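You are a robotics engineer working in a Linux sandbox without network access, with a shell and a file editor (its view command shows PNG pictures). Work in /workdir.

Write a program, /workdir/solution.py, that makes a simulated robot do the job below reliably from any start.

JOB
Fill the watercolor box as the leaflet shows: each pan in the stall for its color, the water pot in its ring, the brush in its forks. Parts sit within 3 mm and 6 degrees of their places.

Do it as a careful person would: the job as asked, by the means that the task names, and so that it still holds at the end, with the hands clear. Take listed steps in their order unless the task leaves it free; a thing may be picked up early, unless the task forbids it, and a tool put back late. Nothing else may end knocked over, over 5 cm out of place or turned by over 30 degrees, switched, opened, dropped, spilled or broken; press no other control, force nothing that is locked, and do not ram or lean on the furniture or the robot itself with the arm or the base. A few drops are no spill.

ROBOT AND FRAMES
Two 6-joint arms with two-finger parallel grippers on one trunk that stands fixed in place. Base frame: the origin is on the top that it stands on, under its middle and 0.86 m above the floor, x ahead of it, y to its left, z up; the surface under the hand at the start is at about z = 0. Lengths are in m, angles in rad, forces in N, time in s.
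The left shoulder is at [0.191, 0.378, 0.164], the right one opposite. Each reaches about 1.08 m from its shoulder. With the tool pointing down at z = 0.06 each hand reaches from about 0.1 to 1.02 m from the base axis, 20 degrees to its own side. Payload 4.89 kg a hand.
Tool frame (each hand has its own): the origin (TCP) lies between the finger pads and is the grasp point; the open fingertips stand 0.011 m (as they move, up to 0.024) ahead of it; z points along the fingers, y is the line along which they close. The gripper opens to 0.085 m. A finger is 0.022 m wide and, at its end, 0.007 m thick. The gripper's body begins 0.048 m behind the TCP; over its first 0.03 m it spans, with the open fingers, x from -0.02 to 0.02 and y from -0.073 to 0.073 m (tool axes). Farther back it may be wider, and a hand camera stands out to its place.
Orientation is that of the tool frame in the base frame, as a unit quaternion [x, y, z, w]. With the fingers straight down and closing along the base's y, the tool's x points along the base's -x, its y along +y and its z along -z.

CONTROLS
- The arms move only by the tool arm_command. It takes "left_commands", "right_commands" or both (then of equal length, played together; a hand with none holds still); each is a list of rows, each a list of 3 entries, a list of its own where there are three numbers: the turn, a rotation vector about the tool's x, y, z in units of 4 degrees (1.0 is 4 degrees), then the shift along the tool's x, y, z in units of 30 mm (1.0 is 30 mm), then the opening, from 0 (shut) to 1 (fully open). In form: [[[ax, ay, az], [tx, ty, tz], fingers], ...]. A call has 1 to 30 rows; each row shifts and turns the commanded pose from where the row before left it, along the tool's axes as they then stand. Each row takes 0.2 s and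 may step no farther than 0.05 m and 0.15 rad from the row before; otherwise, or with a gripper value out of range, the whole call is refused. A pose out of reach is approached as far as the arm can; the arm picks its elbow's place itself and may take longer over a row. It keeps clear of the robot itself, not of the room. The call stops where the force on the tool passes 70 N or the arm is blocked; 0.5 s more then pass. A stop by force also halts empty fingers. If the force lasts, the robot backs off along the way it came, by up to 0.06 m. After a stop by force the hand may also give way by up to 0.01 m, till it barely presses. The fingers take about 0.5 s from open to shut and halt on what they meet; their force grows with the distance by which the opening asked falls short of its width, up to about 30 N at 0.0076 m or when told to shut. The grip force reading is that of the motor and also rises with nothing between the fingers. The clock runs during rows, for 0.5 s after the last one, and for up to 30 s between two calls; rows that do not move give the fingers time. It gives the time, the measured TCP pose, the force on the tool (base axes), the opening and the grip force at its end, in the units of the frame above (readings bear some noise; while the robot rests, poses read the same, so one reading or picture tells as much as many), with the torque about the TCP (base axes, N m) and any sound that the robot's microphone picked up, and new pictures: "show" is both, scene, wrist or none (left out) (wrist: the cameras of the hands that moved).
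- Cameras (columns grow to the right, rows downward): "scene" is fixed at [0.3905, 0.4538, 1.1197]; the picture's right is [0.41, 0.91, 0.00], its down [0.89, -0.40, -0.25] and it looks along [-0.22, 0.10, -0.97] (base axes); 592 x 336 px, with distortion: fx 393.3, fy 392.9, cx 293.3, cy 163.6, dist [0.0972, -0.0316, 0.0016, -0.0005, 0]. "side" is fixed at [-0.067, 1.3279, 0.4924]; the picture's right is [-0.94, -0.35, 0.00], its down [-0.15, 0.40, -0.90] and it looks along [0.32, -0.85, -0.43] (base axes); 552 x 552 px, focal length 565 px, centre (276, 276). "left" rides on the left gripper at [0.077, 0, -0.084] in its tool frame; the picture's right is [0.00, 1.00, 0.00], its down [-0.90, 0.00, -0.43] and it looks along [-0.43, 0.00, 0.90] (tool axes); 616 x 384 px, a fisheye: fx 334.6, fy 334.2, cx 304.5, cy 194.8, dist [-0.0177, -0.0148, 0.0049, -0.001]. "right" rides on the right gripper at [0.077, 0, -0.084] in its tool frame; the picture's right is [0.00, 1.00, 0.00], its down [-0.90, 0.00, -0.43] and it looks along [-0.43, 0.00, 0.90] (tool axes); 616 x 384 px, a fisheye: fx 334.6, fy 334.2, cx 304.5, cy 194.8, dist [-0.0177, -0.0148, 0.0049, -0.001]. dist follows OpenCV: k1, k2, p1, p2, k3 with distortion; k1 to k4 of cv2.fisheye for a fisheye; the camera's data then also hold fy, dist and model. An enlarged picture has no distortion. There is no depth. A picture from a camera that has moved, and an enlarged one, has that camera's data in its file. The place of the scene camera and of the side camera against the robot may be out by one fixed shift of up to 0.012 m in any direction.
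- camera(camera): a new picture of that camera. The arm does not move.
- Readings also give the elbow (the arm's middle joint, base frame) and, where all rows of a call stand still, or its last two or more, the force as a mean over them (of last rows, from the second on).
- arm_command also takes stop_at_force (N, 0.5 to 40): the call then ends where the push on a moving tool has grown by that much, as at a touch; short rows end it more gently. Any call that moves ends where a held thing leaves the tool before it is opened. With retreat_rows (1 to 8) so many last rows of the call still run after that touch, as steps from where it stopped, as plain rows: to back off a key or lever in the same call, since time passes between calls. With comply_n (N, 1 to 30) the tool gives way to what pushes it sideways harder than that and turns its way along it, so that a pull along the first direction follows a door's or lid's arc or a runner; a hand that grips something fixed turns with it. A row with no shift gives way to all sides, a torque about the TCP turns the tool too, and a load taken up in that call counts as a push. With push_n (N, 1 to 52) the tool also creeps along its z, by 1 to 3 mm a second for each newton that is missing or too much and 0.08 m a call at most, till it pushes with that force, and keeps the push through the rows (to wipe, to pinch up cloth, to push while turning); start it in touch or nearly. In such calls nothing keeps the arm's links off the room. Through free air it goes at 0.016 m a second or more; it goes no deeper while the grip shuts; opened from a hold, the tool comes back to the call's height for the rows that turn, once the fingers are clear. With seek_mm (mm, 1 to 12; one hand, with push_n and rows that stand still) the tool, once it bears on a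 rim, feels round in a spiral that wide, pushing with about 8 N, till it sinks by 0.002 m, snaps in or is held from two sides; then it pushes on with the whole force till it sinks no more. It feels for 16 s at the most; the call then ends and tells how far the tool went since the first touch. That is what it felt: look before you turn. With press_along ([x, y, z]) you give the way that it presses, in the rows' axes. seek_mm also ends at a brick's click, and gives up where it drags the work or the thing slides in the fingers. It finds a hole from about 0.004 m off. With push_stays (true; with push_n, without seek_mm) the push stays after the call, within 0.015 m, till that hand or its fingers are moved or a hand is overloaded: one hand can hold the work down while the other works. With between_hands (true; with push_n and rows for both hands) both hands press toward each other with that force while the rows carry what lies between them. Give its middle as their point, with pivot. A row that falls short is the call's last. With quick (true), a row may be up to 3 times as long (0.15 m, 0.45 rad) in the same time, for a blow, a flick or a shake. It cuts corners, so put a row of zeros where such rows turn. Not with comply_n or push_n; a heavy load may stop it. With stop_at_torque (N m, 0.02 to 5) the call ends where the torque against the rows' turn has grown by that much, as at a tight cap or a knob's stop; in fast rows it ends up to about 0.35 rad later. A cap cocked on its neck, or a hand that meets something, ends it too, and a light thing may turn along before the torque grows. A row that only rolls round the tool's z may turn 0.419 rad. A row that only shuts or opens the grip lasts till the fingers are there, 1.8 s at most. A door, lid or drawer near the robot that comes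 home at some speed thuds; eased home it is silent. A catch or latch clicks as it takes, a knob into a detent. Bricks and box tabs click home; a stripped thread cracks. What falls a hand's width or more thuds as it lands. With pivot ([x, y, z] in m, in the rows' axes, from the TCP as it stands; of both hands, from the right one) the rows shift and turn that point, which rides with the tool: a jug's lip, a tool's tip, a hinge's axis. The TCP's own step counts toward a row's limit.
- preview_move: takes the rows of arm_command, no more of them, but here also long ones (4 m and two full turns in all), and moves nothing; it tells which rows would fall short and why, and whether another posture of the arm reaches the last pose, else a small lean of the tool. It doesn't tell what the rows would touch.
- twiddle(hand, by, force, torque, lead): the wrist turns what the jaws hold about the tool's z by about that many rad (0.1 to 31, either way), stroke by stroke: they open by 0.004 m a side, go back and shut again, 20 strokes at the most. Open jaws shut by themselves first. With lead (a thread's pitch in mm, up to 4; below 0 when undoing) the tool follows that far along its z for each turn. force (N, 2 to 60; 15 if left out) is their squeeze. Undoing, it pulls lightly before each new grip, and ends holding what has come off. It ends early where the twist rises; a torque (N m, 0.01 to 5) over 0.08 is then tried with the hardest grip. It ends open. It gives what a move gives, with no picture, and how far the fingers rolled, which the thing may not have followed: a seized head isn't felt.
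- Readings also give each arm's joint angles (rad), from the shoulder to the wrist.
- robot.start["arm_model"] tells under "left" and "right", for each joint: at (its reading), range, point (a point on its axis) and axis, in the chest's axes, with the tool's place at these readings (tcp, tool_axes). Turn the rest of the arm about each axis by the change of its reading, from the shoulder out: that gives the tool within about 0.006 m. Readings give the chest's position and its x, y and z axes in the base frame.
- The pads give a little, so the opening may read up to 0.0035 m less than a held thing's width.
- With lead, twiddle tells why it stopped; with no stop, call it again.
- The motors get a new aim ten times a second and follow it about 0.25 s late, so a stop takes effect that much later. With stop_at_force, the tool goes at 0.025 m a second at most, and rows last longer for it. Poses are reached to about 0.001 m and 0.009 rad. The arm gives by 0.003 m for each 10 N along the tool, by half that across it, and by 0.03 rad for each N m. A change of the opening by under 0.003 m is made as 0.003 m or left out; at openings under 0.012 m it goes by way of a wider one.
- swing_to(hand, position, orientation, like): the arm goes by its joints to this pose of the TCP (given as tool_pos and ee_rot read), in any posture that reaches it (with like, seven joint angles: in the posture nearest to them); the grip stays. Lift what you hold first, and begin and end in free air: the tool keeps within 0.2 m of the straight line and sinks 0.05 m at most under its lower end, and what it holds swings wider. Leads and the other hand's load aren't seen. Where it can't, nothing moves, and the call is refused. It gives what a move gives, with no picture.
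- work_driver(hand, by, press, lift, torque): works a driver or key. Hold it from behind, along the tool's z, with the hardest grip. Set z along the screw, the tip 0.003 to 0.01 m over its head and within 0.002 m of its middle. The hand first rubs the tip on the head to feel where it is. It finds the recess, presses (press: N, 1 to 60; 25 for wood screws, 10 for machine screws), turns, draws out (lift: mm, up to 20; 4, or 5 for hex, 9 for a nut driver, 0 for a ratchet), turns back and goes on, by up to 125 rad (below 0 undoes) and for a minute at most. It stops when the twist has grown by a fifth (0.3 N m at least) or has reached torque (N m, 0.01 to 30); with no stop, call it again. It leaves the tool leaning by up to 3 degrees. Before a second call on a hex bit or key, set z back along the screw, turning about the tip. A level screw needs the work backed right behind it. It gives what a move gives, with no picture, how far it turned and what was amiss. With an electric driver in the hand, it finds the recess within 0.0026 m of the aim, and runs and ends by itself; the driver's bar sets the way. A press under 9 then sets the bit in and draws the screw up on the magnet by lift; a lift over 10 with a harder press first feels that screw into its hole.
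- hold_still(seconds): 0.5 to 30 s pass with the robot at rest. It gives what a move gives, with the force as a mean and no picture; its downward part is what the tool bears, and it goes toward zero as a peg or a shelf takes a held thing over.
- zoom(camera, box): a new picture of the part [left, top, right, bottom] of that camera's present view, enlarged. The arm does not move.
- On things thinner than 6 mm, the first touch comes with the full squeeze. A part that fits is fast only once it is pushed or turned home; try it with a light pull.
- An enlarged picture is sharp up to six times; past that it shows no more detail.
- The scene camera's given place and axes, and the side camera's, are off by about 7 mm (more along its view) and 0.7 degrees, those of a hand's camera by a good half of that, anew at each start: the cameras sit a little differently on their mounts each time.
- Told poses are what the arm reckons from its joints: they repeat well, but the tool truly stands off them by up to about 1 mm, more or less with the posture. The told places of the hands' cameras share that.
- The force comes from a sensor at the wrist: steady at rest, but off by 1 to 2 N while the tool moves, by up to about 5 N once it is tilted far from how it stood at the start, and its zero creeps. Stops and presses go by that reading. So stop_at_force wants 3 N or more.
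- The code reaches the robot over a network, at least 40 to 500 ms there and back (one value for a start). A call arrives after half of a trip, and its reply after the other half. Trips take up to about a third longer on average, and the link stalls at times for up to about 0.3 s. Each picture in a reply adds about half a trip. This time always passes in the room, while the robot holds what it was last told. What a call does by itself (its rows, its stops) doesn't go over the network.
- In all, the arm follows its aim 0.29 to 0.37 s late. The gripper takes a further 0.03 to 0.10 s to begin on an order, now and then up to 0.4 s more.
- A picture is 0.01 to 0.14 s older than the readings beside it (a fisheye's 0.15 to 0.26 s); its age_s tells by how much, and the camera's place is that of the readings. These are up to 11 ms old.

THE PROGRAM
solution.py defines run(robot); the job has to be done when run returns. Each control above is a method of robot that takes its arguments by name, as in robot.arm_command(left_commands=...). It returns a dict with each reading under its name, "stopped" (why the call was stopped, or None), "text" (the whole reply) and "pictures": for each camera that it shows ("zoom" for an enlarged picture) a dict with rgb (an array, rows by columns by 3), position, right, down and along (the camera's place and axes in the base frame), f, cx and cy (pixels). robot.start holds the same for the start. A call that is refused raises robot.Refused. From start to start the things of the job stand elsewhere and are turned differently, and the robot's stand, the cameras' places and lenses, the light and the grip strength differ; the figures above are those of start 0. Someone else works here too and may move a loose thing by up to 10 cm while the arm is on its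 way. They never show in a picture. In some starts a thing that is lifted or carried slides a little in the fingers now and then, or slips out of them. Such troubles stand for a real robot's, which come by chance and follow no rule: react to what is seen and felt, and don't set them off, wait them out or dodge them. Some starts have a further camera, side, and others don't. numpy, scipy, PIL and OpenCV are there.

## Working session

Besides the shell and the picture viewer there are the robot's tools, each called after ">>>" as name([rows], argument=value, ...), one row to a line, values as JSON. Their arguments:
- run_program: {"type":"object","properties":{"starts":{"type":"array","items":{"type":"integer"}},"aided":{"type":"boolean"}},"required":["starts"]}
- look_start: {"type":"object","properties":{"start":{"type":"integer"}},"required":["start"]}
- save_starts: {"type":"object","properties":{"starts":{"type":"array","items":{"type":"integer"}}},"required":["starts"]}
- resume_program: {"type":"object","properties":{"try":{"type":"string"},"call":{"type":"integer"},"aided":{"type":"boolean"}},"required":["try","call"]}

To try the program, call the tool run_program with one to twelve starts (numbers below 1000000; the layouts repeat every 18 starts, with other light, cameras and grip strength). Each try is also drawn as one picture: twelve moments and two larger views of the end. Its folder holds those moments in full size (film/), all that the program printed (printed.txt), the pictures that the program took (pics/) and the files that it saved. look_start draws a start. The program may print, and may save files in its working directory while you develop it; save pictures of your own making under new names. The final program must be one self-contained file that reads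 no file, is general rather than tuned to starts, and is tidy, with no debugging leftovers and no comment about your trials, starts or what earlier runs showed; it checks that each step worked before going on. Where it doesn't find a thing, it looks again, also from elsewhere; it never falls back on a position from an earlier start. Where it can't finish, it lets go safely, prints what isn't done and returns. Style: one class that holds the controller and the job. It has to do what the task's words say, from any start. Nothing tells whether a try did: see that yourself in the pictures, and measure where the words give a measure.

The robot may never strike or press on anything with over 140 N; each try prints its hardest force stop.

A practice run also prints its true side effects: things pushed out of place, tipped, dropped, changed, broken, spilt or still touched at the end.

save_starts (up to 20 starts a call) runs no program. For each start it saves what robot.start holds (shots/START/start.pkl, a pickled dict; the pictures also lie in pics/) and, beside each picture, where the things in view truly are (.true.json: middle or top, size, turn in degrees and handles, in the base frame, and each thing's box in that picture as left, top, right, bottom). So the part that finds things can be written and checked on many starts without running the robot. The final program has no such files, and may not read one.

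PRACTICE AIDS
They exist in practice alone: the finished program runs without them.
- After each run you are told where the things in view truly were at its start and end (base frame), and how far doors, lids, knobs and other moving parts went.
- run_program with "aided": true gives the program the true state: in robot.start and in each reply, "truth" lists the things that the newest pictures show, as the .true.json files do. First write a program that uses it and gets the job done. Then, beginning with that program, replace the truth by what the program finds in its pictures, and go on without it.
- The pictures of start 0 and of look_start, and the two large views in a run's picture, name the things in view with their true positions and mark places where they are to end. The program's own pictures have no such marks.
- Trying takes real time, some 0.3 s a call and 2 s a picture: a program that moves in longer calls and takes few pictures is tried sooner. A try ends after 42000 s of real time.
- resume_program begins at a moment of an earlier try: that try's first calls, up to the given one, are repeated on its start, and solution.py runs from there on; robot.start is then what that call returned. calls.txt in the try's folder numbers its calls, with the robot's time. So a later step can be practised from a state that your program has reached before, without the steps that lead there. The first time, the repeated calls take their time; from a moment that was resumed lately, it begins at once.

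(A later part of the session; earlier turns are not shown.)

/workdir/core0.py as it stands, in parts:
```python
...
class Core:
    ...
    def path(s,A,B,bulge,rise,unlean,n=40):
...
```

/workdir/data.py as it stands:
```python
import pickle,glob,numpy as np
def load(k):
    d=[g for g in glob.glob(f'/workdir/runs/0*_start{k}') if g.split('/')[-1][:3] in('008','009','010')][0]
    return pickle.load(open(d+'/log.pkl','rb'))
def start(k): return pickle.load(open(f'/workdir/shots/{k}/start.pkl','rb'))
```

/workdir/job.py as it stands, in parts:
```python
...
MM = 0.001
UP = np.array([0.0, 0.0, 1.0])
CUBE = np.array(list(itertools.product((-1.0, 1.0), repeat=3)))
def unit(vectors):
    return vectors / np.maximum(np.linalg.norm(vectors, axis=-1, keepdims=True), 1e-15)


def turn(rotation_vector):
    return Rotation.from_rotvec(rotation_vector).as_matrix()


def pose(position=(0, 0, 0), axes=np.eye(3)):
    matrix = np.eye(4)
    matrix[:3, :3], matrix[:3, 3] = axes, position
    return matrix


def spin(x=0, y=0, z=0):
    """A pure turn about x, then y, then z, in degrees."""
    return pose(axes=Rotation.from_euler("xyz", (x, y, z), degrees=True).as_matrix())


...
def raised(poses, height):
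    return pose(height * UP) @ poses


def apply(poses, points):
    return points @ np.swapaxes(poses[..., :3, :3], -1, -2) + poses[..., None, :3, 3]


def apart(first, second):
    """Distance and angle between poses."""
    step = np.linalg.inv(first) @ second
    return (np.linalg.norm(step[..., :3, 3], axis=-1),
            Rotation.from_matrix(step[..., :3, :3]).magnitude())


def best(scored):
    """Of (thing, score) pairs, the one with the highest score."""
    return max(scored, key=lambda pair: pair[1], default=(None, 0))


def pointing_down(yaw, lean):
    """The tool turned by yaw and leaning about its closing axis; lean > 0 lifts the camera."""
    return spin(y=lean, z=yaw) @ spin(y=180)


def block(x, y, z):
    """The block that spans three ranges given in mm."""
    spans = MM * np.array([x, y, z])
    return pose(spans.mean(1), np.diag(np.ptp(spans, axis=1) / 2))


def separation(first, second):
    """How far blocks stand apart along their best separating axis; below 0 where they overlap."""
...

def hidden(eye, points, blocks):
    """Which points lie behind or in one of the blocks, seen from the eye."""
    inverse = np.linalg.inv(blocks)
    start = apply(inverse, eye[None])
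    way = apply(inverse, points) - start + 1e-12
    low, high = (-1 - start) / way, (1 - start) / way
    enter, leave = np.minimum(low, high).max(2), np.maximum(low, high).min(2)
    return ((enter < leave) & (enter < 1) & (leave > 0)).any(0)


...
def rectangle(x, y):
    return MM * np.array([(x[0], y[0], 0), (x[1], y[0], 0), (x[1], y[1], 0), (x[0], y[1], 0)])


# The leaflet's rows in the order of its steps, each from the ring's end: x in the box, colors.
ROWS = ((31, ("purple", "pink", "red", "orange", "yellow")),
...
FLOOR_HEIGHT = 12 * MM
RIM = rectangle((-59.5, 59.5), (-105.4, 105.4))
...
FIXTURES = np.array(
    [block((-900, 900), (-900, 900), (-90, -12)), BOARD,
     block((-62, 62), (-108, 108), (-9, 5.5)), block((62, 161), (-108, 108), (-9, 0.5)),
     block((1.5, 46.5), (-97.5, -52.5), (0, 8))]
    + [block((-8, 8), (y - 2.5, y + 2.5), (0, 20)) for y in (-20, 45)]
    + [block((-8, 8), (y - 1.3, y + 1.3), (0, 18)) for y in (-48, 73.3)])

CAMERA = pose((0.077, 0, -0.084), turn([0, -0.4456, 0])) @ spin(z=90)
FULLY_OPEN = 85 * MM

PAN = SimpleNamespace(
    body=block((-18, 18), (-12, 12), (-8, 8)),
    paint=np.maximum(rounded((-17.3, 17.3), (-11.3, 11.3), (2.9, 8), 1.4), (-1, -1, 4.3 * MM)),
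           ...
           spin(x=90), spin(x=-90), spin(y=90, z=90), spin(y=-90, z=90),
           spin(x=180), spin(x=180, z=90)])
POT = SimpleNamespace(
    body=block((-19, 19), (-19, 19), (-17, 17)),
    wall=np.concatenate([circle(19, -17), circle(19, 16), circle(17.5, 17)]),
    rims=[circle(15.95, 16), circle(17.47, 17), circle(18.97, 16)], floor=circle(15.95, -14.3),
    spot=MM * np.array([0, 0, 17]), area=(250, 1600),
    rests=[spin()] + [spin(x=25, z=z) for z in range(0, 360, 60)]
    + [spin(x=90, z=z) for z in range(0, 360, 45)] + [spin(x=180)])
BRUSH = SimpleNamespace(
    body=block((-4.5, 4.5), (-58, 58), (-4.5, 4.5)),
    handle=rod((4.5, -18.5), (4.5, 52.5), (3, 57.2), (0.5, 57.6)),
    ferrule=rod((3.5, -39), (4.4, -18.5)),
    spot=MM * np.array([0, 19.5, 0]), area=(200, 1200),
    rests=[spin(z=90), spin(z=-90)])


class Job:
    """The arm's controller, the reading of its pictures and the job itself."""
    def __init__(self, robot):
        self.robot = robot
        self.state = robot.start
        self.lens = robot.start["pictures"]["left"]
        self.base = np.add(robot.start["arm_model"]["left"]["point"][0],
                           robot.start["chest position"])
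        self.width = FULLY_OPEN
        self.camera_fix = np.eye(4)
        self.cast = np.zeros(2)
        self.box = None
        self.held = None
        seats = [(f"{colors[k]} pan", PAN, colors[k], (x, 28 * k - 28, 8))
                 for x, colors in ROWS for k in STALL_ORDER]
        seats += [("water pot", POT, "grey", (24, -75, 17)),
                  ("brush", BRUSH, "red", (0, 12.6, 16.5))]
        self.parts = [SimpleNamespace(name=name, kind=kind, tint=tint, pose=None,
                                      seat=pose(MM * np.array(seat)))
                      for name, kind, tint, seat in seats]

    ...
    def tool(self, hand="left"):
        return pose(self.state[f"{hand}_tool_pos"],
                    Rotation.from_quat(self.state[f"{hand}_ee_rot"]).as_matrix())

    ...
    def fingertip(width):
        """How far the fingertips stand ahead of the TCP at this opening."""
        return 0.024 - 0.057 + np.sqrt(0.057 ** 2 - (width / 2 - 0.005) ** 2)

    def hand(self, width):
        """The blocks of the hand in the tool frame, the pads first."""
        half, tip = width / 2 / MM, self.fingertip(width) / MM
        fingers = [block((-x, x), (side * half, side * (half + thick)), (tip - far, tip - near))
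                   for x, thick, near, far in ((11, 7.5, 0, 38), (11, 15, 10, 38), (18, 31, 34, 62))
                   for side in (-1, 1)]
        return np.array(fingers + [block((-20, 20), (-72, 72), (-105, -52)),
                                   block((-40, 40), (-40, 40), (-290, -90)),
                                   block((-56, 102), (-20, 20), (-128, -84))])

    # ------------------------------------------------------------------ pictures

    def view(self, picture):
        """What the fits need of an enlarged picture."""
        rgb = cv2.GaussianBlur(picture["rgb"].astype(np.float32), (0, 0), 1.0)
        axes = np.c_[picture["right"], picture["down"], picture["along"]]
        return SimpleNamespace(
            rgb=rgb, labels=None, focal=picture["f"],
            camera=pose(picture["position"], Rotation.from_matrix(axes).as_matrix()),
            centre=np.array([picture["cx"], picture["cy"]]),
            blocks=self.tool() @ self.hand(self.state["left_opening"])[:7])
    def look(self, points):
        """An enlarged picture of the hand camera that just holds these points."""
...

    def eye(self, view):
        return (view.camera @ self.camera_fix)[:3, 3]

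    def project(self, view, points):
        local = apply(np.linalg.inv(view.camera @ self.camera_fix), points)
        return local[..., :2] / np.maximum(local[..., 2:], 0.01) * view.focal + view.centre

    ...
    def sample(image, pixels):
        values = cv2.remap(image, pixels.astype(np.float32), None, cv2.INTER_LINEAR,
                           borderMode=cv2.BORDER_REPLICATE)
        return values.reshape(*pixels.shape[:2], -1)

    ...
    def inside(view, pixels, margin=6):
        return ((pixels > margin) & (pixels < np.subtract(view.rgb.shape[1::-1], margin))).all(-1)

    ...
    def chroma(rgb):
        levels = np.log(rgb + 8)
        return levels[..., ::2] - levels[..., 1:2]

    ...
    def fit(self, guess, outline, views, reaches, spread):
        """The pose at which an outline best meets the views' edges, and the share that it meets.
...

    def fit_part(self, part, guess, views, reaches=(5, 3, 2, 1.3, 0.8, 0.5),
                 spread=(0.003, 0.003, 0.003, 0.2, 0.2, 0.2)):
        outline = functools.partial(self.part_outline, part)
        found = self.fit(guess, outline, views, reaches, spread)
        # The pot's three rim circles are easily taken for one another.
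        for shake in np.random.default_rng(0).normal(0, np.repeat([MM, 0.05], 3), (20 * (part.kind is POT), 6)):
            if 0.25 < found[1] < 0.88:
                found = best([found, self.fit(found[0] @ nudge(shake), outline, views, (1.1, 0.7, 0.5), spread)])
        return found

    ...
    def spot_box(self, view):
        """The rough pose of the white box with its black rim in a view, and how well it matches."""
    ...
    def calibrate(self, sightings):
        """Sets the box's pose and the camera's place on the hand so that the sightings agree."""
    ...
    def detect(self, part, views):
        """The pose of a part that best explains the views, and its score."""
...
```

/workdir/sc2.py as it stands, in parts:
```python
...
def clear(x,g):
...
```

View /workdir/start0/pics/000_scene.png

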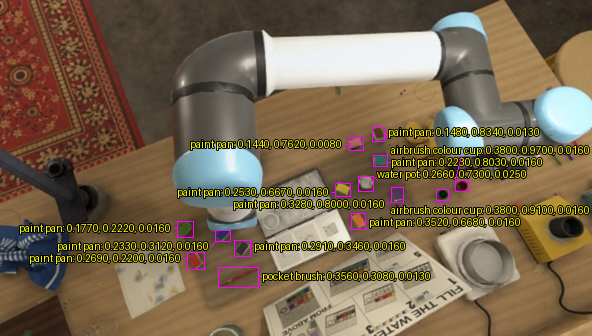

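View /workdir/start0/pics/000_side.png

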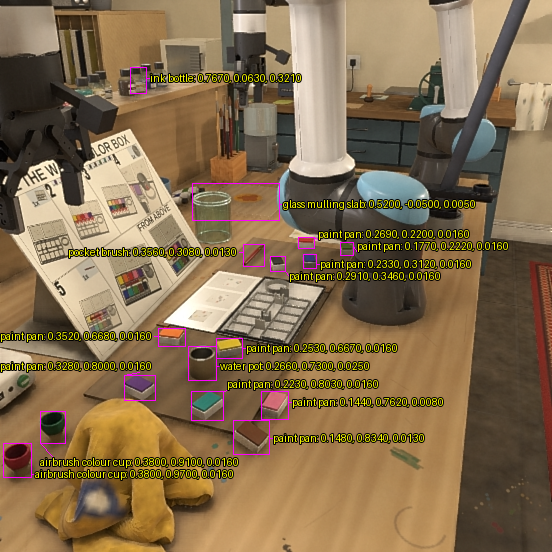

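```bash
cd /workdir && cp job.py job_perc.py && python - <<'EOF'
s=open('job.py').read()

s=s.replace('''def hidden(eye, points, blocks):''','''def clearance(blocks, obstacles, margins):
    """For each set of blocks, its least gap to the obstacles as a share of their margins, up to 1."""
    shares = np.ones(blocks.shape[:2])
    for obstacle, margin in zip(obstacles, np.broadcast_to(margins, len(obstacles))):
        halves = np.linalg.norm(obstacle[:3, :3], axis=0)
        local = np.abs((np.linalg.inv(obstacle)[:3] * halves[:, None]) @ blocks)
        near = (local[..., 3] - local[..., :3].sum(-1) - halves).max(-1) < shares * margin
        if near.any():
            gaps = separation(blocks[near], np.tile(obstacle, (near.sum(), 1, 1)))
            shares[near] = np.minimum(shares[near], gaps / margin)
    return shares.min(1)


def off_segment(points, start, end):
    """For each set of points, their distances from its line segment."""
    way, offsets = (end - start)[:, None], points - start[:, None]
    share = np.clip((offsets * way).sum(2) / (way * way).sum(2), 0, 1)[..., None]
    return np.linalg.norm(offsets - share * way, axis=2)


def hidden(eye, points, blocks):''')

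s=s.replace('''# The leaflet's rows''','''def face(x, z):
    """A grid of points, 1 mm apart, on a face that a pad may bear on."""
    return MM * np.array([(a, 0, b) for a in np.arange(x[0], x[1] + 0.1)
                          for b in np.arange(z[0], z[1] + 0.1)])


# The leaflet's rows''')

s=s.replace('''CAMERA = pose(''','''# Beyond the board stand the leaflet and other things; the hand keeps out of there if it can.
SURROUNDINGS = np.array(
    [block((215, 600), (-600, 600), (-12, 90)),
     pose((0.198, 0, -0.012)) @ spin(y=27) @ block((0, 300), (-600, 600), (0, 300))]
    + [spin(z=z) @ pose((0.365, 0, -0.012)) @ spin(y=25) @ block((0, 300), (-600, 600), (0, 150))
       for z in (90, -90)])

CAMERA = pose(''')
s=s.replace('''FULLY_OPEN = 85 * MM
''','''FULLY_OPEN = 85 * MM
HOVER = 35 * MM
''')
s=s.replace('''PAN = SimpleNamespace(
''','''# Of each kind of part: its shape, the spot and area (mm^2) of its color seen from above, the ways
# it may rest, the turns that leave it alike, its grips (frame with y across the jaws, width, face,
# points of it that make a full hold) and how high over its seat it is let go.
PAN = SimpleNamespace(
''')
s=s.replace('''           spin(x=180), spin(x=180, z=90)])
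''','''           spin(x=180), spin(x=180, z=90)],
    alike=np.array([spin(), spin(z=180)]),
    grips=[(spin(), 24 * MM, face((-17, 17), (-7, 4)), 60),
           (spin(z=90), 36 * MM, face((-11, 11), (-7, 4)), 60)],
    drop=1.5 * MM)
''')
s=s.replace('''range(0, 360, 45)] + [spin(x=180)])
''','''range(0, 360, 45)] + [spin(x=180)],
    alike=np.array([spin(z=z) for z in range(0, 360, 15)]),
    grips=[(spin(), 38 * MM, face((-3, 3), (-15, 15)), 90)],
    drop=1.0 * MM)
''')
s=s.replace('''    rests=[spin(z=90), spin(z=-90)])
''','''    rests=[spin(z=90), spin(z=-90)],
    alike=np.array([spin()]),
    grips=[(spin(z=z), 9 * MM, face((-15, 15), (-2, -1)), 14) for z in (90, -90)],
    drop=2.5 * MM)
''')

arm='''
    # ------------------------------------------------------------------ the arm

    def posture(self, tools):
        """The links of the arm, elbow up, at these tool poses."""
        across, along = tools[:, :3, 0], tools[:, :3, 2]
        wrist = tools[:, :3, 3] - 0.242 * along
        x, y, _ = (wrist - self.base).T
        heading = np.arctan2(y, x) + np.arcsin(np.minimum(1, 0.134 / np.hypot(x, y)))
        ahead = np.c_[np.cos(heading), np.sin(heading), np.zeros(len(tools))]
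        aside = np.cross(ahead, UP)
        link = unit(np.cross(aside, along))
        stretch = wrist - 0.1 * link - self.base
        out, up = (stretch * ahead).sum(1), stretch[:, 2]
        span = np.hypot(out, up)
        lift = np.arctan2(out, up) - np.arccos(
            np.clip((0.425 ** 2 + span ** 2 - 0.392 ** 2) / (0.85 * span), -1, 1))
        upper = ahead * np.sin(lift)[:, None] + UP * np.cos(lift)[:, None]
        roll = np.arctan2((np.cross(link, across) * along).sum(1), -(link * across).sum(1))
        base = np.broadcast_to(self.base, aside.shape)
        return SimpleNamespace(
            link=link, roll=roll,
            possible=((np.hypot(x, y) > 0.15) & (span > 0.13) & (span < 0.8)
                      & (np.abs(roll) < 2.98) & (np.abs(heading) < 2.9)),
            wrist=np.stack([wrist - 0.12 * link, wrist - 0.1 * link - 0.147 * aside,
                            wrist - 0.1 * link - 0.1 * aside], 1),
            body=[(base - 0.13 * UP, base + 0.02 * UP, 0.064),
                  (base + 0.04 * aside, base + 0.163 * aside, 0.04),
                  (base + 0.138 * aside, base + 0.138 * aside + 0.4 * upper, 0.052)])

    def leeway(self, tools):
        """How far the hand and wrist stay from where the arm would refuse to go on."""
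        arm = self.posture(tools)
        centres = np.concatenate([apply(tools, HAND_BALLS[:, :3]), arm.wrist], 1)
        radii = np.r_[HAND_BALLS[:, 3], 0.04, 0.04, 0.04]
        gaps = [(off_segment(centres, start, end) - radius - radii).min(1)
                for start, end, radius in arm.body]
        return np.where(arm.possible, np.min(gaps, 0) - 0.032, -1)

    def obstacles(self, but=None):
        """The blocks of the box and of the parts, and the margins that they want."""
        parts = [part for part in self.parts if part is not but and part.pose is not None]
        return ([*self.box @ FIXTURES] + [part.pose @ part.kind.body for part in parts],
                [2.5 * MM] * len(FIXTURES) + [(2.5 if part.done else 7) * MM for part in parts])

    def room(self, tools):
        """The share of a wide berth that the hand and its load have at these poses."""
        blocks = self.hand(self.state["left_opening"])
        if self.held:
            blocks = np.array([*blocks, self.held.pose @ self.held.part.kind.body])
        if self.box is None:
            obstacles = [block((-900, 900), (-900, 1500), (0, 265))]
        else:
            obstacles = [*self.obstacles(self.held and self.held.part)[0], *self.box @ SURROUNDINGS]
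        return clearance(tools[:, None] @ blocks, obstacles, 10 * MM)

    def travel(self, tools):
        """A measure of the way from the present pose to these."""
        here = self.tool()
        return (np.abs(self.posture(tools).roll - self.posture(here[None]).roll)
                + 3 * np.linalg.norm(tools[:, :3, 3] - here[:3, 3], axis=1))

    def arc(self, ends, rise, righting, radius):
        """Poses that lead round the arm's base; midway the tool rises, rights itself and keeps out."""
        share = np.linspace(0, 1, 50)[:, None]
        hump = np.minimum(1, 2.5 * np.sin(np.pi * share))

        def between(pair):
            return pair[0] * (1 - share) + pair[1] * share

        x, y, z = ends[:, :3, 3].T - self.base[:, None]
        bearings, radii = np.arctan2(y, x), between(np.hypot(x, y))
        outward = turn(between(bearings) * UP)
        places = np.c_[radii + np.maximum(0, radius - radii) * hump, 0 * share, between(z) + rise * hump]
        leans = between(np.einsum("nij,nj->ni", turn(-bearings[:, None] * UP), ends[:, :3, 2]))
        along = unit(np.einsum("nij,nj->ni", outward, leans * (1 - righting * hump * (1, 1, 0))))
        tools = np.tile(np.eye(4), (len(share), 1, 1))
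        tools[:, :3, 2], tools[:, :3, 3] = along, self.base + np.einsum("nij,nj->ni", outward, places)
        link, roll = self.posture(tools).link, between(self.posture(ends).roll)
        tools[:, :3, 0] = -link * np.cos(roll) - np.cross(link, along) * np.sin(roll)
        tools[:, :3, 1] = np.cross(along, tools[:, :3, 0])
        return tools

    def route(self, goal):
        """The lowest free way to a pose, or None."""
        ends = np.array([self.tool(), goal])
        leeway, room = min(0, self.leeway(ends).min()) - 2 * MM, self.room(ends).min() - 0.15
        for shape in itertools.product((0, 0.02, 0.05, 0.12, 0.2), (0, 1), (0, 0.26, 0.32)):
            tools = self.arc(ends, *shape)
            if self.leeway(tools).min() >= leeway and self.room(tools).min() >= room:
                return tools
        return None

    def command(self, steps, hand="left", **options):
        """Plays steps of the tool; ends with an error if the load is lost on the way."""
        opening = self.width / FULLY_OPEN if hand == "left" else 1.0
        rows = [[(Rotation.from_matrix(step[:3, :3]).as_rotvec() / np.radians(4)).tolist(),
                 (step[:3, 3] / 0.03).tolist(), float(np.clip(opening, 0, 1))] for step in steps]
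        self.state = self.robot.arm_command(**{f"{hand}_commands": rows}, **options)
        if self.held:
            self.held.part.pose = self.tool() @ self.held.pose
            if abs(self.state["left_opening"] - self.held.width + 1.2 * MM) > 3.2 * MM:
                self.held = None
                raise RuntimeError("it isn't between the fingers")

    def move(self, poses, hand="left", stride=0.04, **options):
        """Leads the tool through the poses; tells whether it got to the end without a stop."""
        poses = np.array([self.tool(hand), *poses])
        distances, angles = apart(poses[:-1], poses[1:])
        times = np.r_[0, np.cumsum(np.maximum(distances, angles / 3) / stride + 1e-9)]
        ticks = np.linspace(0, times[-1], int(np.ceil(times[-1])) + 1)[1:]
        places = np.transpose([np.interp(ticks, times, column) for column in poses[:, :3, 3].T])
        turns = Slerp(times, Rotation.from_matrix(poses[:, :3, :3]))(ticks).as_matrix()
        waypoints = [pose(*waypoint) for waypoint in zip(places, turns)] + [poses[-1]] * 2
        for first in range(0, len(waypoints), 30):
            leg = np.array([self.tool(hand), *waypoints[first:first + 30]])
            self.command(np.linalg.inv(leg[:-1]) @ leg[1:], hand, **options)
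            distance, angle = apart(leg[-1], self.tool(hand))
            if self.state["stopped"] or distance > 5 * MM or angle > 0.025:
                return False
        return True

    def go(self, goal):
        route = self.route(goal)
        if route is None or not self.move(route):
            raise RuntimeError("the hand can't get there")

    def grip(self, width):
        self.width = width
        self.command([np.eye(4)] * 3)

    # ------------------------------------------------------------------ pictures
'''
s=s.replace('''
    # ------------------------------------------------------------------ pictures
''',arm)
s=s.replace('''FULLY_OPEN = 85 * MM
''','''HAND_BALLS = MM * np.array(
    [(0, 0, z, 40) for z in (-290, -242, -210, -180, -150, -125)]
    + [(83, 0, -104, 20), (-45, 0, -105, 20)]
    + [(0, side * y, z, radius) for side in (-1, 1)
       for y, z, radius in ((58, -75, 22), (58.5, -40, 22), (48.5, 5, 13))])
FULLY_OPEN = 85 * MM
''')
s=s.replace("tint=tint, pose=None,\n","tint=tint, pose=None, done=False,\n")
open('job.py','w').write(s)
EOF
cat > solution.py <<'EOF'
import sys
sys.path.insert(0,'/workdir')
from job import *
np.set_printoptions(precision=2,suppress=True,linewidth=200)
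def run(robot):
    J=Job(robot); J.box=pose((.23065,.52,.012))
    R=J.tool('right'); print(J.base, J.move([raised(R,.05),pose((.36,-.2,.34),R[:3,:3])],'right'))
    for w,lean,xy in ((.085,0,(.31,.45)),(.05,0,(.35,.29)),(.036,0,(.35,.29)),(.024,0,(.35,.29)),(.009,0,(.35,.29)),(.009,25,(.35,.29)),(.024,25,(.35,.29)),(.036,40,(.35,.29)),(.009,-15,(.35,.29))):
        xy=(.305,.725) if w<.08 else (.36,.74)
        xy=(.365,.735)
        yaw=90
        J.grip(w); T=pose((*xy,.06))@pointing_down(yaw if w>.08 else 0,lean)
        if w>.08: continue
        T[:2,3]=(.35,.735)
        J.go(T)
        low=apply(J.hand(w)[0],CUBE); low=apply(T,low)[:,2].min()
        T1=raised(T,.008+.004-low); J.move([T1]); f0=np.array(J.state['left_force'])
        z0=J.tool()[2,3]
        ok=J.move([raised(T1,-.009)],stride=.0007,stop_at_force=3)
        out=[]
        for k in range(3):
            r=robot.hold_still(seconds=.5); J.state=r
            P=apply(J.tool()@J.hand(r['left_opening'])[:2],CUBE)
            out.append((round(P[...,2].min()*1000,2),np.round(np.array(r['left_force'])-f0,1).tolist()))
            J.move([raised(J.tool(),-.001)])
        print(w,lean,'open',r['left_opening'],ok,out)
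        if w==.05: print(J.state['text'])
        J.move([T])
EOF
python -c "import solution"; python - <<'EOF'
import json
for t in json.load(open('/workdir/shots/0/pics/000_scene.true.json'))['things']: print(t['name'],t['centre'])
EOF
```

```text
paint pan [0.253, 0.667, 0.016]
paint pan [0.352, 0.668, 0.016]
paint pan [0.269, 0.22, 0.016]
paint pan [0.144, 0.762, 0.008]
paint pan [0.328, 0.8, 0.016]
paint pan [0.233, 0.312, 0.016]
paint pan [0.223, 0.803, 0.016]
paint pan [0.177, 0.222, 0.016]
paint pan [0.148, 0.834, 0.013]
paint pan [0.291, 0.346, 0.016]
water pot [0.266, 0.73, 0.025]
pocket brush [0.356, 0.308, 0.013]
airbrush colour cup [0.38, 0.91, 0.016]
glass mulling slab [0.52, -0.05, 0.005]
airbrush colour cup [0.38, 0.97, 0.016]
ink bottle [0.767, 0.063, 0.321]
```

>>> run_program(starts=[0])

```text
start 0: the program ran to its end; ended at 144 s after 90 calls; force stops 0; side effects: none; picture: runs/011_start0/film.png
truly, at the start (base frame, m): paint pan middle [0.253, 0.667, 0.016], turned 130.0 degrees; paint pan middle [0.352, 0.668, 0.016], turned 97.0 degrees; paint pan middle [0.269, 0.22, 0.016], turned -75.0 degrees; paint pan middle [0.144, 0.762, 0.008], turned -3.0 degrees; paint pan middle [0.328, 0.8, 0.016], turned 77.0 degrees; paint pan middle [0.233, 0.312, 0.016], turned 23.0 degrees; paint pan middle [0.223, 0.803, 0.016], turned 164.0 degrees; paint pan middle [0.177, 0.222, 0.016], turned -161.0 degrees; paint pan middle [0.148, 0.834, 0.013], turned -101.0 degrees; paint pan middle [0.291, 0.346, 0.016], turned -149.0 degrees; water pot middle [0.266, 0.73, 0.025], turned 52.0 degrees; pocket brush middle [0.356, 0.308, 0.013], turned -90.0 degrees; airbrush colour cup middle [0.38, 0.91, 0.016], turned 90.0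 degrees; glass mulling slab middle [0.52, -0.05, 0.005], turned -90.0 degrees; airbrush colour cup middle [0.38, 0.97, 0.016], turned 90.0 degrees; ink bottle middle [0.767, 0.063, 0.321], turned -89.0 degrees
truly, at the end (base frame, m): paint pan middle [0.253, 0.667, 0.016], turned 130.0 degrees; paint pan middle [0.352, 0.668, 0.016], turned 97.0 degrees; paint pan middle [0.269, 0.22, 0.016], turned -75.0 degrees; paint pan middle [0.144, 0.762, 0.008], turned -3.0 degrees; paint pan middle [0.328, 0.8, 0.016], turned 77.0 degrees; paint pan middle [0.233, 0.312, 0.016], turned 23.0 degrees; paint pan middle [0.223, 0.803, 0.016], turned 164.0 degrees; paint pan middle [0.177, 0.222, 0.016], turned -161.0 degrees; paint pan middle [0.147, 0.834, 0.013], turned -101.0 degrees; paint pan middle [0.291, 0.346, 0.016], turned -149.0 degrees; water pot middle [0.266, 0.73, 0.025], turned 52.0 degrees; pocket brush middle [0.356, 0.308, 0.013], turned -90.0 degrees; ultrasonic run key middle [0.471, 0.858, 0.03], slid to -0.0 (shut 0.0, open 0.004); airbrush colour cup middle [0.38, 0.91, 0.016], turned 90.0 degrees; watercolor box middle [0.28, 0.52, 0.02], turned -90.0 degrees; watercolor parts board middle [0.28, 0.52, 0.006], turned -90.0 degrees
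truly, parts that move: ultrasonic run key slides from 0 (shut) to 4 (open) mm: -0 at the start, -0 to -0 on the way, -0 at the end
[0.06 0.42 0.16] True
0.05 0 open 0.0504 False [(np.float64(8.3), [-0.2, -0.1, 0.4]), (np.float64(8.3), [-0.8, -0.9, 3.4]), (np.float64(8.2), [-1.2, -1.1, 6.0])]
time_s: 21.4
left_tool_pos: [0.3504, 0.7352, 0.0285]
left_ee_rot: [0.0, 1.0, -0.001, 0.0]
left_force: [-1.2, -1.4, 8.2]
left_mean force: [-1.15, -1.33, 8.09]
left_moment: [-0.07, 0.0, 0.0]
left_opening: 0.0508
left_grasp_force: 1.6
left_joint angles: [-1.145, 0.168, 0.0, 2.327, 2.492, 1.571, -1.145]
left_elbow: [0.0959, 0.482, 0.583]
right_tool_pos: [0.36, -0.2, 0.3398]
right_ee_rot: [-0.001, 1.0, 0.0, 0.0]
right_force: [-0.9, 0.9, -0.3]
right_mean force: [-0.75, 0.87, -0.46]
right_moment: [-0.15, -0.11, -0.02]
right_opening: 0.0852
right_grasp_force: 0.0
right_joint angles: [0.265, -0.347, 0.0, 1.871, 1.525, 1.571, 0.264]
right_elbow: [-0.0808, -0.4509, 0.5639]
left joints allow a turn about the tool's z of: [1.92, -4.189]
chest position: [-0.0001, 0.0001, 0.1641]
chest axes: [[1.0, 0.0, 0.0001], [0.0, 1.0, 0.0002], [-0.0001, -0.0002, 1.0]]
0.036 0 open 0.0364 False [(np.float64(8.35), [0.4, 0.2, 0.1]), (np.float64(8.35), [0.3, -0.6, 2.6]), (np.float64(8.35), [-0.3, -0.9, 5.1])]
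0.024 0 open 0.0244 False [(np.float64(8.06), [0.9, -0.3, 0.9]), (np.float64(8.06), [0.2, -0.6, 3.3]), (np.float64(8.06), [0.2, -2.0, 6.1])]
0.009 0 open 0.0089 False [(np.float64(8.1), [-0.1, -0.2, 0.5]), (np.float64(8.1), [-0.3, -1.1, 2.9]), (np.float64(8.1), [-0.6, -1.5, 5.5])]
0.009 25 open 0.0089 False [(np.float64(8.16), [0.5, 0.1, 0.4]), (np.float64(8.06), [-0.2, -0.1, 2.7]), (np.float64(8.06), [-0.7, -1.1, 6.0])]
0.024 25 open 0.024 False [(np.float64(8.14), [0.3, 0.4, -0.4]), (np.float64(8.07), [-0.4, 0.1, 2.4]), (np.float64(8.07), [-0.7, -0.8, 5.3])]
0.036 40 open 0.0355 False [(np.float64(8.17), [0.0, -0.3, 0.3]), (np.float64(8.09), [-0.5, -1.2, 3.2]), (np.float64(8.0), [-2.0, -1.7, 4.9])]
0.009 -15 open 0.01 False [(np.float64(8.0), [0.0, -0.1, 0.6]), (np.float64(7.9), [-0.6, 0.2, 3.4]), (np.float64(7.92), [-0.1, -1.3, 6.0])]
```

```bash
cd /workdir
python - <<'EOF'
s=open('job.py').read()
s=s.replace('''    def eye(self, view):''','''    def viewpoints(self, target, distance):
        """Tool poses from which the camera sees the target, and how poorly."""
        aim = pose(-CAMERA[:3, 3] - distance * (spin(y=-13) @ (0, 0, 1, 0))[:3])
        tools = pose(target) @ np.array([pointing_down(yaw, lean) for yaw in range(0, 360, 20)
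                                         for lean in (-20, -5, 10, 25, 40)]) @ aim
        eyes = (tools @ CAMERA)[:, :3, 3]
        sight = eyes[:, None] + np.linspace(0, 1, 12)[:, None] * (target - eyes)[:, None]
        unhidden = np.min([(off_segment(sight, start, end) - max(radius, 0.06)).min(1)
                           for start, end, radius in self.posture(tools).body], 0)
        usable = (self.leeway(tools) > 3 * MM) & (self.room(tools) > 0.99) & (unhidden > 0.02)
        sides = unit(eyes - target)
        poor = 3 * (1 - sides[:, 2]) + 10 * np.maximum(0, 0.4 * distance - unhidden)
        return tools[usable], sides[usable], poor[usable]

    def inspect(self, points, distance, count=2):
        """Views of the points from different sides."""
        tools, sides, poor = map(np.concatenate, zip(*(
            self.viewpoints(points.mean(0), distance + more) for more in (0, 0.06))))
        poor += 10 * np.linalg.norm((tools @ CAMERA)[:, :3, 3] - points.mean(0), axis=1)
        views = []
        while len(views) < count and np.isfinite(poor).any():
            index = np.argmin(poor + self.travel(tools))
            route, poor[index] = self.route(tools[index]), np.inf
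            if route is not None:
                self.move(route)
                views.append(self.look(points))
                poor += 10 * (sides @ sides[index] > 0.88) * (len(views) == 1)
                poor += 2 * (sides @ sides[index] > 0.95) + 2 * (tools[:, :3, 1] @ tools[index, :3, 1] > 0.6) * (count > 2)
        return views

    def eye(self, view):''')

s+='''
    def find_box(self):
        """Looks for the box ahead of the arm, then from all sides to tune the camera."""
        sightings = []
        for bearing in (25, -10, 60, -45, 95, -80):
            area = apply(pose((*self.base[:2], FLOOR_HEIGHT)) @ spin(z=bearing), rectangle((90, 390), (-160, 160)))
            for view in self.inspect(area, 0.4, 1):
                where, score = self.spot_box(view)
                sightings += [(view, where)] * int(score > 0.7)
            if sightings:
                break
        else:
            raise RuntimeError("the box isn't in sight")
        where = sightings[0][1]
        self.box = pose((*where[:2, 3], FLOOR_HEIGHT)) @ spin(z=np.degrees(np.arctan2(where[1, 0], where[0, 0])))
        for view in self.inspect(apply(self.box, rectangle((-70, 165), (-115, 115))), 0.3, 7):
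            where, score = self.spot_box(view)
            sightings += [(view, where)] * int(score > 0.7)
        self.calibrate(sightings)
        lid = apply(self.box, MM * np.array([[(x, y, 0) for x in (70, 80, 150) for y in range(-100, 101, 10)]]))
        whites = np.concatenate([self.sample(view.rgb, pixels)[self.inside(view, pixels)]
                                 for view, _ in sightings for pixels in [self.project(view, lid)]])
        self.cast = np.median(self.chroma(whites[whites.max(1) < max(240, np.quantile(whites.max(1), 0.1) + 1)]), 0)

    def search(self, parts):
        """Looks over the board and round it until these parts are found."""
        spots = [part.pose[:3, 3] for part in parts if part.pose is not None]
        spots += [*apply(self.box, MM * np.array([(x, y, 0) for x, y in (
            (50, 240), (50, -240), (50, 0), (-40, 280), (-40, -280), (150, 180), (150, -180), (100, 340), (100, -340))]))]
        scores = {part.name: 0.5 for part in parts}
        for part in parts:
            part.pose = None
        for spot in spots:
            views = self.inspect(spot + rectangle((-160, 160), (-140, 140)), 0.38)
            for part in parts:
                if scores[part.name] < 0.7:
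                    part.pose, scores[part.name] = best([(part.pose, scores[part.name]), self.detect(part, views)])
            if all(part.pose is not None for part in parts):
                return

    def surround(self, part, margin):
        """Points that a picture has to hold to show the part with a margin."""
        return (apply(part.pose @ part.kind.body, CUBE)[:, None] + margin * CUBE * (1, 1, 0.2)).reshape(-1, 3)

    def level(self, part, views):
        """Refits a part that lies flat on the table, the board or the box's floor as lying flat."""
        axes = apply(np.linalg.inv(self.box), part.pose[:3, :3].T + self.box[:3, 3]).T
        if part.kind is BRUSH:
            part.pose = part.pose @ spin(y=np.degrees(np.arctan2(axes[2, 0], axes[2, 2])))
        corners = apply(np.linalg.inv(self.box) @ part.pose @ part.kind.body, CUBE)
        low = np.sort(corners[:, 2])[:4]
        ground = min((-12 * MM, -4 * MM, 0), key=lambda height: abs(height - low.mean()))
        if np.ptp(low) < 4 * MM and abs(ground - low.mean()) < 2 * MM:
            upward = part.pose[2, :3] * (np.abs(part.pose[2, :3]) > 0.9)
            flat = part.pose @ pose(axes=turn(np.cross(unit(upward), part.pose[2, :3])))
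            firm = np.abs(unit(upward))
            part.pose, _ = self.fit_part(part, raised(flat, ground - low.mean()), views, (1, 0.5),
                                         np.r_[0.002 - 0.0018 * firm, 0.003 + 0.1 * firm])

    def locate(self, part):
        """Measures a part from two sides, and searches for it if it isn't where it was."""
        for attempt in range(4):
            if attempt or part.pose is None:
                self.search([part])
            if part.pose is None:
                break
            views = self.inspect(self.surround(part, 20 * MM), 0.2)
            found = best(self.fit_part(part, part.pose, views, reaches) for reaches in (REACHES, REACHES[3:]))
            if found[1] < 0.75:
                found = best([found, self.detect(part, views)])
            if found[1] > 0.5:
                part.pose = found[0]
                return self.level(part, views)
        raise RuntimeError("it isn't in sight")

    def seated(self, part):
        """Whether a part was last seen in its place."""
        offset = np.linalg.inv(self.box @ part.seat) @ part.pose
        axis = offset[:3, 1] if part.kind is BRUSH else offset[:3, 2]
        tilt = np.arccos(min(1, axis[1 if part.kind is BRUSH else 2]))
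        askew = np.arcsin(min(1, abs(offset[1, 0]))) * (part.kind is PAN)
        return np.linalg.norm(offset[:3, 3]) < 2.5 * MM and max(tilt, askew) < np.radians(5.5)

    # ------------------------------------------------------------------ planning

    @staticmethod
    def grasps(kind):
        """Tool poses in a part's frame that hold it, their widths and how poor each hold is."""
        turns = np.array([spin(y=angle) for angle in range(0, 360, 5)])
        found = []
        for frame, width, points, enough in kind.grips:
            tip = Job.fingertip(width)
            shifts = np.array([pose((MM * aside, 0, MM * deep - tip))
                               for aside in range(-12, 13, 3) for deep in np.arange(-12, 9, 1.25)])
            tools = (turns[:, None] @ shifts).reshape(-1, 4, 4)
            x, _, z = apply(np.linalg.inv(tools), points).T
            covered = (np.abs(x) < 10.5 * MM) & (z < tip - 0.5 * MM)
            share = covered.sum(0) / enough
            aside = points[:, 0] @ covered / np.maximum(covered.sum(0), 1)
            poor = 4 * np.maximum(0, 1 - share) ** 2 + 0.5 * (aside / (6 * MM)) ** 2
            usable = (share > 0.3) & (poor < 3)
            found.append((frame @ tools[usable], np.full(usable.sum(), width), poor[usable]))
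        tools, widths, poor = map(np.concatenate, zip(*found))
        return SimpleNamespace(tools=tools, widths=widths, poor=poor)

    @staticmethod
    def hover(tools):
        """The poses from which the open fingers come straight down round a part."""
        jaws = tools[..., :3, 1]
        above = tools.copy()
        above[..., :3, 3] += HOVER * unit(UP - jaws * jaws[..., 2:])
        return above

    def strain(self, part, where, grasps, gap, wanted):
        """For each wanted grasp of a part at this pose: how risky it is, and the tool's pose.

        The fingers stand open by the gap on either side. What can't be done is infinitely risky.
        """
        tools = (where @ part.kind.alike)[:, None] @ grasps.tools
        risk = np.where(wanted & (tools[..., 2, 2] < -0.45) & (np.abs(tools[..., 2, 1]) < 0.6), 0.0, np.inf)
        left = np.isfinite(risk)
        leeway = self.leeway(tools[left])
        risk[left] += np.where(leeway > 0, 2 * np.maximum(0, 1 - leeway / 0.02) ** 2, np.inf)
        for width in np.unique(grasps.widths):
            hand = self.hand(width + 2 * gap)
            for blocks in (hand[:2], hand[2:]):
                left = np.isfinite(risk) & (grasps.widths == width)
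                share = clearance(tools[left][:, None] @ blocks, *self.obstacles(part))
                risk[left] += np.where(share > 0.1, 4 * (1 - share) ** 2, np.inf)
            left = np.isfinite(risk) & (grasps.widths == width)
            risk[left] += 3 * (1 - clearance(tools[left][:, None] @ hand, self.box @ SURROUNDINGS, 15 * MM))
        left = np.isfinite(risk)
        eyes = unit((tools[left] @ CAMERA)[:, :3, 3] - where[:3, 3])
        risk[left] += (np.where(self.leeway(self.hover(tools[left])) > 0, 0, np.inf) + 1.5 * (1 - eyes[:, 2])
                       + 1.5 * (1 + tools[left][:, 2, 2]) + 0.1 * self.travel(tools[left]))
        choice, each = risk.argmin(0), np.arange(len(grasps.tools))
        return risk[choice, each], tools[choice, each]

    def resting_places(self, part, rest):
        """Poses on free spots of the board where a part can be set down to be taken anew."""
        height = -4 * MM - apply(rest @ part.kind.body, CUBE)[:, 2].min()
        spots = self.box @ np.array([pose((MM * x, MM * side * y, height))
                                     for x in (50, 75, 100) for y in range(160, 250, 20) for side in (-1, 1)])
        others = [other.pose @ other.kind.body for other in self.parts
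                  if other is not part and other.pose is not None]
        free = clearance(spots[:, None] @ block((-9, 9), (-9, 9), (-9, 9)), [*others, *self.box @ FIXTURES[2:4]], 0.06)
        spot = spots[np.argmax(free - 0.5 * np.linalg.norm(spots[:, :3, 3] - part.pose[:3, 3], axis=1))]
        return [spot @ spin(z=yaw) @ rest for yaw in range(0, 360, 360 if part.kind is POT else 30)]

    def plan(self, part):
        """The best grasp to bring a part to its seat, or else to a place where it lies better."""
        grasps = self.grasps(part.kind)
        every = np.ones(len(grasps.tools), bool)
        seat = raised(self.box @ part.seat, part.kind.drop)
        to_seat = self.strain(part, seat, grasps, 1.7 * MM, every)
        picks = [(gap, *self.strain(part, part.pose, grasps, gap, every)) for gap in (6 * MM, 2.5 * MM)]

        def options(goal, placing, extra):
            for gap, risk, tools in picks:
                total = grasps.poor + risk + placing[0] + extra + (gap < 5 * MM)
                index = total.argmin()
                yield SimpleNamespace(take=tools[index], put=placing[1][index], goal=goal, gap=gap,
                                      width=grasps.widths[index], direct=goal is seat), -total[index]

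        plans = list(options(seat, to_seat, 0))
        takeable = np.isfinite(picks[1][1])
        for rest in (spin(), spin(x=90)):
            for goal in self.resting_places(part, rest) * int(best(plans)[1] < -7):
                onward = grasps.poor + to_seat[0] + self.strain(part, goal, grasps, 6 * MM, np.isfinite(to_seat[0]))[0]
                if np.isfinite(onward.min()):
                    plans += options(goal, self.strain(part, goal, grasps, 1.7 * MM, takeable), 1 + 0.7 * onward.min())
            if np.isfinite(best(plans)[1]):
                return best(plans)[0]
        raise RuntimeError("there is no way to take it")

    # ------------------------------------------------------------------ the job

    def pick(self, part):
        """Takes a part and lifts it; returns the plan that it was taken by."""
        plan = self.plan(part)
        self.width = plan.width + 2 * plan.gap
        self.go(self.hover(plan.take))
        found, score = self.fit_part(part, part.pose, [self.look(self.surround(part, 10 * MM))], REACHES[2:],
                                     (0.0007, 0.0007, 0.0003, 0.02, 0.02, 0.02))
        if score < 0.4:
            raise RuntimeError("it isn't where it was")
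        take = found @ np.linalg.inv(part.pose) @ plan.take
        plan.grasp = np.linalg.inv(part.pose) @ plan.take
        part.pose = found
        self.move([self.hover(take)])
        if not self.move([take], stride=0.004, stop_at_force=6) and apart(take, self.tool())[0] > 2 * MM:
            raise RuntimeError("the fingers met something on the way down")
        self.grip(max(0, plan.width - 8 * MM))
        self.held = SimpleNamespace(part=part, pose=np.linalg.inv(plan.grasp), width=plan.width)
        self.move([self.hover(take)], stride=0.01)
        return plan

    def place(self, part, plan):
        """Sets the held part down at its plan's goal and lets go."""
        goal = plan.put @ np.linalg.inv(plan.grasp)
        self.go(raised(plan.put, HOVER))
        jaws = np.abs(self.held.pose[1, :3])
        found, score = self.fit_part(part, part.pose, [self.look(self.surround(part, 10 * MM))], REACHES[1:],
                                     np.r_[0.0015 - 0.001 * jaws, 0.012 + 0.04 * jaws])
        if score > 0.4:
            self.held.pose = np.linalg.inv(self.tool()) @ found
        part.pose = self.tool() @ self.held.pose
        box, score = self.fit(self.box, self.box_outline, [self.look(apply(self.box, RIM))], (2, 1, 0.5),
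                              (0.0007, 0.0007, 0.0003, 0.002, 0.002, 0.004))
        if score > 0.5:
            goal = box @ np.linalg.inv(self.box) @ goal
        put = goal @ np.linalg.inv(self.held.pose)
        self.move([raised(put, HOVER * 0.8), raised(put, 10 * MM)], stride=0.004, stop_at_force=4)
        self.move([put], stride=0.002, stop_at_force=4)
        self.let_go()

    def let_go(self):
        """Opens the fingers a little and lifts them clear."""
        if self.held:
            width, self.held = self.held.width, None
            self.grip(width + 3.4 * MM)
        self.move([self.hover(self.tool())], stride=0.008)

    def retreat(self):
        """After a mishap: sets down what is held, and lifts the hand clear."""
        try:
            if self.held:
                drop = self.held.part.pose[2, 3]
                self.move([raised(self.tool(), -drop)], stride=0.004, stop_at_force=4)
        except RuntimeError:
            pass
        self.let_go()

    def fill(self, part):
        """Brings a part to its seat, beginning anew after each mishap."""
        for _ in range(ATTEMPTS):
            try:
                self.locate(part)
                part.done = self.seated(part)
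                if part.done:
                    return
                self.place(part, self.pick(part))
            except RuntimeError as mishap:
                print(f"{part.name}: {mishap}")
                self.retreat()

    def run(self):
        idle = self.tool("right")
        self.move([raised(idle, 0.06), pose(self.base * (1, -1, 1) + (0.3, 0.22, 0.18), idle[:3, :3])], "right")
        self.find_box()
        self.search(self.parts)
        for part in self.parts:
            self.fill(part)


def run(robot):
    Job(robot).run()
'''
s=s.replace("HOVER = 35 * MM\n","HOVER = 35 * MM\nREACHES = (5, 3, 2, 1.3, 0.8, 0.5)\nATTEMPTS = 8\n")
s=s.replace("reaches=(5, 3, 2, 1.3, 0.8, 0.5),","reaches=REACHES,")
open('job.py','w').write(s)
EOF
python - <<'EOF'
import pickle,sys
sys.path.insert(0,'/workdir')
from data import *
log,tr=load(14)
for t in tr[:40]: print({k:v for k,v in t.items() if k!='box'})
EOF
cat t1.py | head -60
```

```text
{'name': 'paint pan', 'centre': [0.397, 0.351, 0.016], 'size': [0.024, 0.036, 0.016], 'yaw': -88.0, 'tilt': 0, 'foot_top_z': [0.008, 0.024]}
{'name': 'paint pan', 'centre': [0.294, 0.726, 0.016], 'size': [0.024, 0.036, 0.016], 'yaw': 91.0, 'tilt': 0, 'foot_top_z': [0.008, 0.024]}
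{'name': 'paint pan', 'centre': [0.264, 0.249, 0.016], 'size': [0.024, 0.036, 0.016], 'yaw': 44.0, 'tilt': 0, 'foot_top_z': [0.008, 0.024]}
{'name': 'paint pan', 'centre': [0.136, 0.718, 0.012], 'size': [0.024, 0.036, 0.016], 'yaw': -179.0, 'tilt': 90, 'foot_top_z': [0.0, 0.024]}
{'name': 'paint pan', 'centre': [0.298, 0.771, 0.016], 'size': [0.024, 0.036, 0.016], 'yaw': -119.0, 'tilt': 0, 'foot_top_z': [0.008, 0.024]}
{'name': 'paint pan', 'centre': [0.364, 0.218, 0.016], 'size': [0.024, 0.036, 0.016], 'yaw': -172.0, 'tilt': 0, 'foot_top_z': [0.008, 0.024]}
{'name': 'paint pan', 'centre': [0.39, 0.798, 0.016], 'size': [0.024, 0.036, 0.016], 'yaw': -73.0, 'tilt': 0, 'foot_top_z': [0.008, 0.024]}
{'name': 'paint pan', 'centre': [0.23, 0.308, 0.016], 'size': [0.024, 0.036, 0.016], 'yaw': -153.0, 'tilt': 0, 'foot_top_z': [0.008, 0.024]}
{'name': 'paint pan', 'centre': [0.357, 0.661, 0.016], 'size': [0.024, 0.036, 0.016], 'yaw': -72.0, 'tilt': 0, 'foot_top_z': [0.008, 0.024]}
{'name': 'paint pan', 'centre': [0.406, 0.276, 0.014], 'size': [0.024, 0.036, 0.016], 'yaw': 131.0, 'tilt': 19, 'foot_top_z': [0.0, 0.029]}
{'name': 'water pot', 'centre': [0.157, 0.846, 0.021], 'size': [0.038, 0.038, 0.034], 'yaw': -143.0, 'tilt': 16, 'foot_top_z': [-0.002, 0.045]}
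{'name': 'pocket brush', 'centre': [0.356, 0.308, 0.013], 'size': [0.115, 0.009, 0.009], 'yaw': -90.0, 'tilt': 11, 'foot_top_z': [0.007, 0.018]}
{'name': 'glass mulling slab', 'centre': [0.52, -0.05, 0.005], 'size': [0.24, 0.22, 0.01], 'yaw': -90.0, 'tilt': 0, 'foot_top_z': [0.0, 0.01]}
{'name': 'rinsing jar', 'centre': [0.49, 0.23, 0.05], 'size': [0.084, 0.084, 0.1], 'yaw': 90.0, 'tilt': 0, 'foot_top_z': [0.0, 0.1]}
{'name': 'glass muller', 'centre': [0.33, -0.05, 0.05], 'size': [0.068, 0.068, 0.1], 'yaw': 90.0, 'tilt': 0, 'foot_top_z': [0.0, 0.1]}
{'name': 'ink bottle', 'centre': [0.767, 0.063, 0.321], 'size': [0.042, 0.042, 0.062], 'yaw': -89.0, 'tilt': 0, 'foot_top_z': [0.29, 0.352]}
{'name': 'airbrush colour cup', 'centre': [0.38, 0.91, 0.016], 'size': [0.028, 0.028, 0.032], 'yaw': 90.0, 'tilt': 0, 'foot_top_z': [0.0, 0.032]}
{'name': 'ultrasonic run key', 'centre': [0.471, 0.858, 0.03], 'handles': [[0.468, 0.858, 0.03]], 'moves': 'slides', 'axis': [1.0, 0.0, 0.0], 'now': -0.0, 'shut_open': [0.0, 0.004]}
{'name': 'yellow t-shirt', 'centre': [0.242, 0.97, 0.032], 'corners': [[0.155, 0.926, 0.008], [0.315, 0.914, 0.008], [0.318, 1.017, 0.009], [0.189, 1.069, 0.009]], 'top_z': 0.111, 'own_corners': [[0.186, 0.932, 0.001], [0.226, 0.953, 0.001], [0.322, 0.922, 0.005], [0.203, 1.061, 0.001]], 'lies_open': 0.23, 'neck': [0.318, 1.017, 0.009]}
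{'name': 'airbrush colour cup', 'centre': [0.38, 0.97, 0.016], 'size': [0.028, 0.028, 0.032], 'yaw': 90.0, 'tilt': 0, 'foot_top_z': [0.0, 0.032]}
{'name': 'watercolor leaflet', 'centre': [0.552, 0.548, 0.133], 'size': [0.42, 0.193, 0.265], 'yaw': -86.0, 'tilt': 0, 'foot_top_z': [0.0, 0.265]}
{'name': 'watercolor box', 'centre': [0.28, 0.52, 0.02], 'size': [0.216, 0.222, 0.024], 'yaw': -90.0, 'tilt': 0, 'foot_top_z': [0.008, 0.032]}
{'name': 'watercolor parts board', 'centre': [0.28, 0.52, 0.006], 'size': [0.62, 0.24, 0.012], 'yaw': -90.0, 'tilt': 0, 'foot_top_z': [0.0, 0.012]}
{'name': 'paint rag', 'centre': [0.256, 0.092, 0.001], 'corners': [[0.181, 0.162, 0.003], [0.189, 0.015, 0.002], [0.336, 0.02, 0.001], [0.328, 0.168, 0.003]], 'top_z': 0.003, 'own_corners': [[0.336, 0.02, 0.001], [0.328, 0.168, 0.003], [0.181, 0.162, 0.003], [0.189, 0.015, 0.002]], 'lies_open': 1.0}
{'name': 'wooden palette', 'centre': [0.28, -0.23, 0.003], 'size': [0.2, 0.15, 0.005], 'yaw': -86.0, 'tilt': 0, 'foot_top_z': [0.0, 0.005]}
{'name': 'painting bench top left drawer', 'centre': [0.277, 0.68, -0.13], 'handles': [[-0.096, 0.68, -0.103]], 'moves': 'slides', 'axis': [-1.0, 0.0, 0.0], 'now': 0.0, 'shut_open': [0.0, 0.601]}
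{'name': 'ultrasonic tank', 'centre': [0.57, 0.9, 0.085], 'size': [0.104, 0.104, 0.06], 'yaw': 90.0, 'tilt': 0, 'foot_top_z': [0.055, 0.115]}
{'name': 'painting bench top right drawer', 'centre': [0.277, 0.22, -0.13], 'handles': [[-0.096, 0.22, -0.103]], 'moves': 'slides', 'axis': [-1.0, 0.0, 0.0], 'now': 0.0, 'shut_open': [0.0, 0.601]}
{'name': 'brush pot', 'centre': [0.64, 0.23, 0.06], 'size': [0.08, 0.08, 0.12], 'yaw': 90.0, 'tilt': 0, 'foot_top_z': [0.0, 0.12]}
from dev import *
import sys
cal=pickle.load(open('cal.pkl','rb'));R=[]
def err(J,T,t,kind):
    d=(T[:3,3]-(J.box[:3,3]-[.23065,.52,.012])-t['centre'])*1000
    return np.linalg.norm(d),abs(np.degrees(np.arccos(abs(T[2,2])))-t['tilt'])*(kind is not BRUSH)
for k in map(int,sys.argv[2:]):
    log,tr=load(k);J=Job(SimpleNamespace(start=start(k)));J.box,J.camera_fix,J.cast=cal[k]
    S=[mk(J,e) for e in log if e['tag']=='szoom']
    tr=[t for t in tr if t['name'] in('paint pan','water pot','pocket brush')]
    for p in J.parts:
        p.pose,s=J.detect(p,S)
        if p.pose is None: print(k,p.name,'none');continue
        t=min(tr,key=lambda t:np.linalg.norm(p.pose[:3,3]-t['centre']))
        V=[mk(J,e) for e in log if e['tag']=='part' and e['thing']['centre']==t['centre']]
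        T2,s2=J.fit_part(p,p.pose,V);one=[J.fit_part(p,p.pose,[v]) for v in V];ax=1 if p.kind is BRUSH else 2
        o=[(np.linalg.norm(T[:3,3]-T2[:3,3])*1000,np.degrees(np.arccos(min(1,T[:3,ax]@T2[:3,ax]))),x) for T,x in one]
        R.append((k,p.name,np.r_[s,err(J,p.pose,t,p.kind),s2,err(J,T2,t,p.kind),np.ravel(o)],p.pose,T2))
pickle.dump(R,open(f'viz/R{sys.argv[1]}.pkl','wb'))
```

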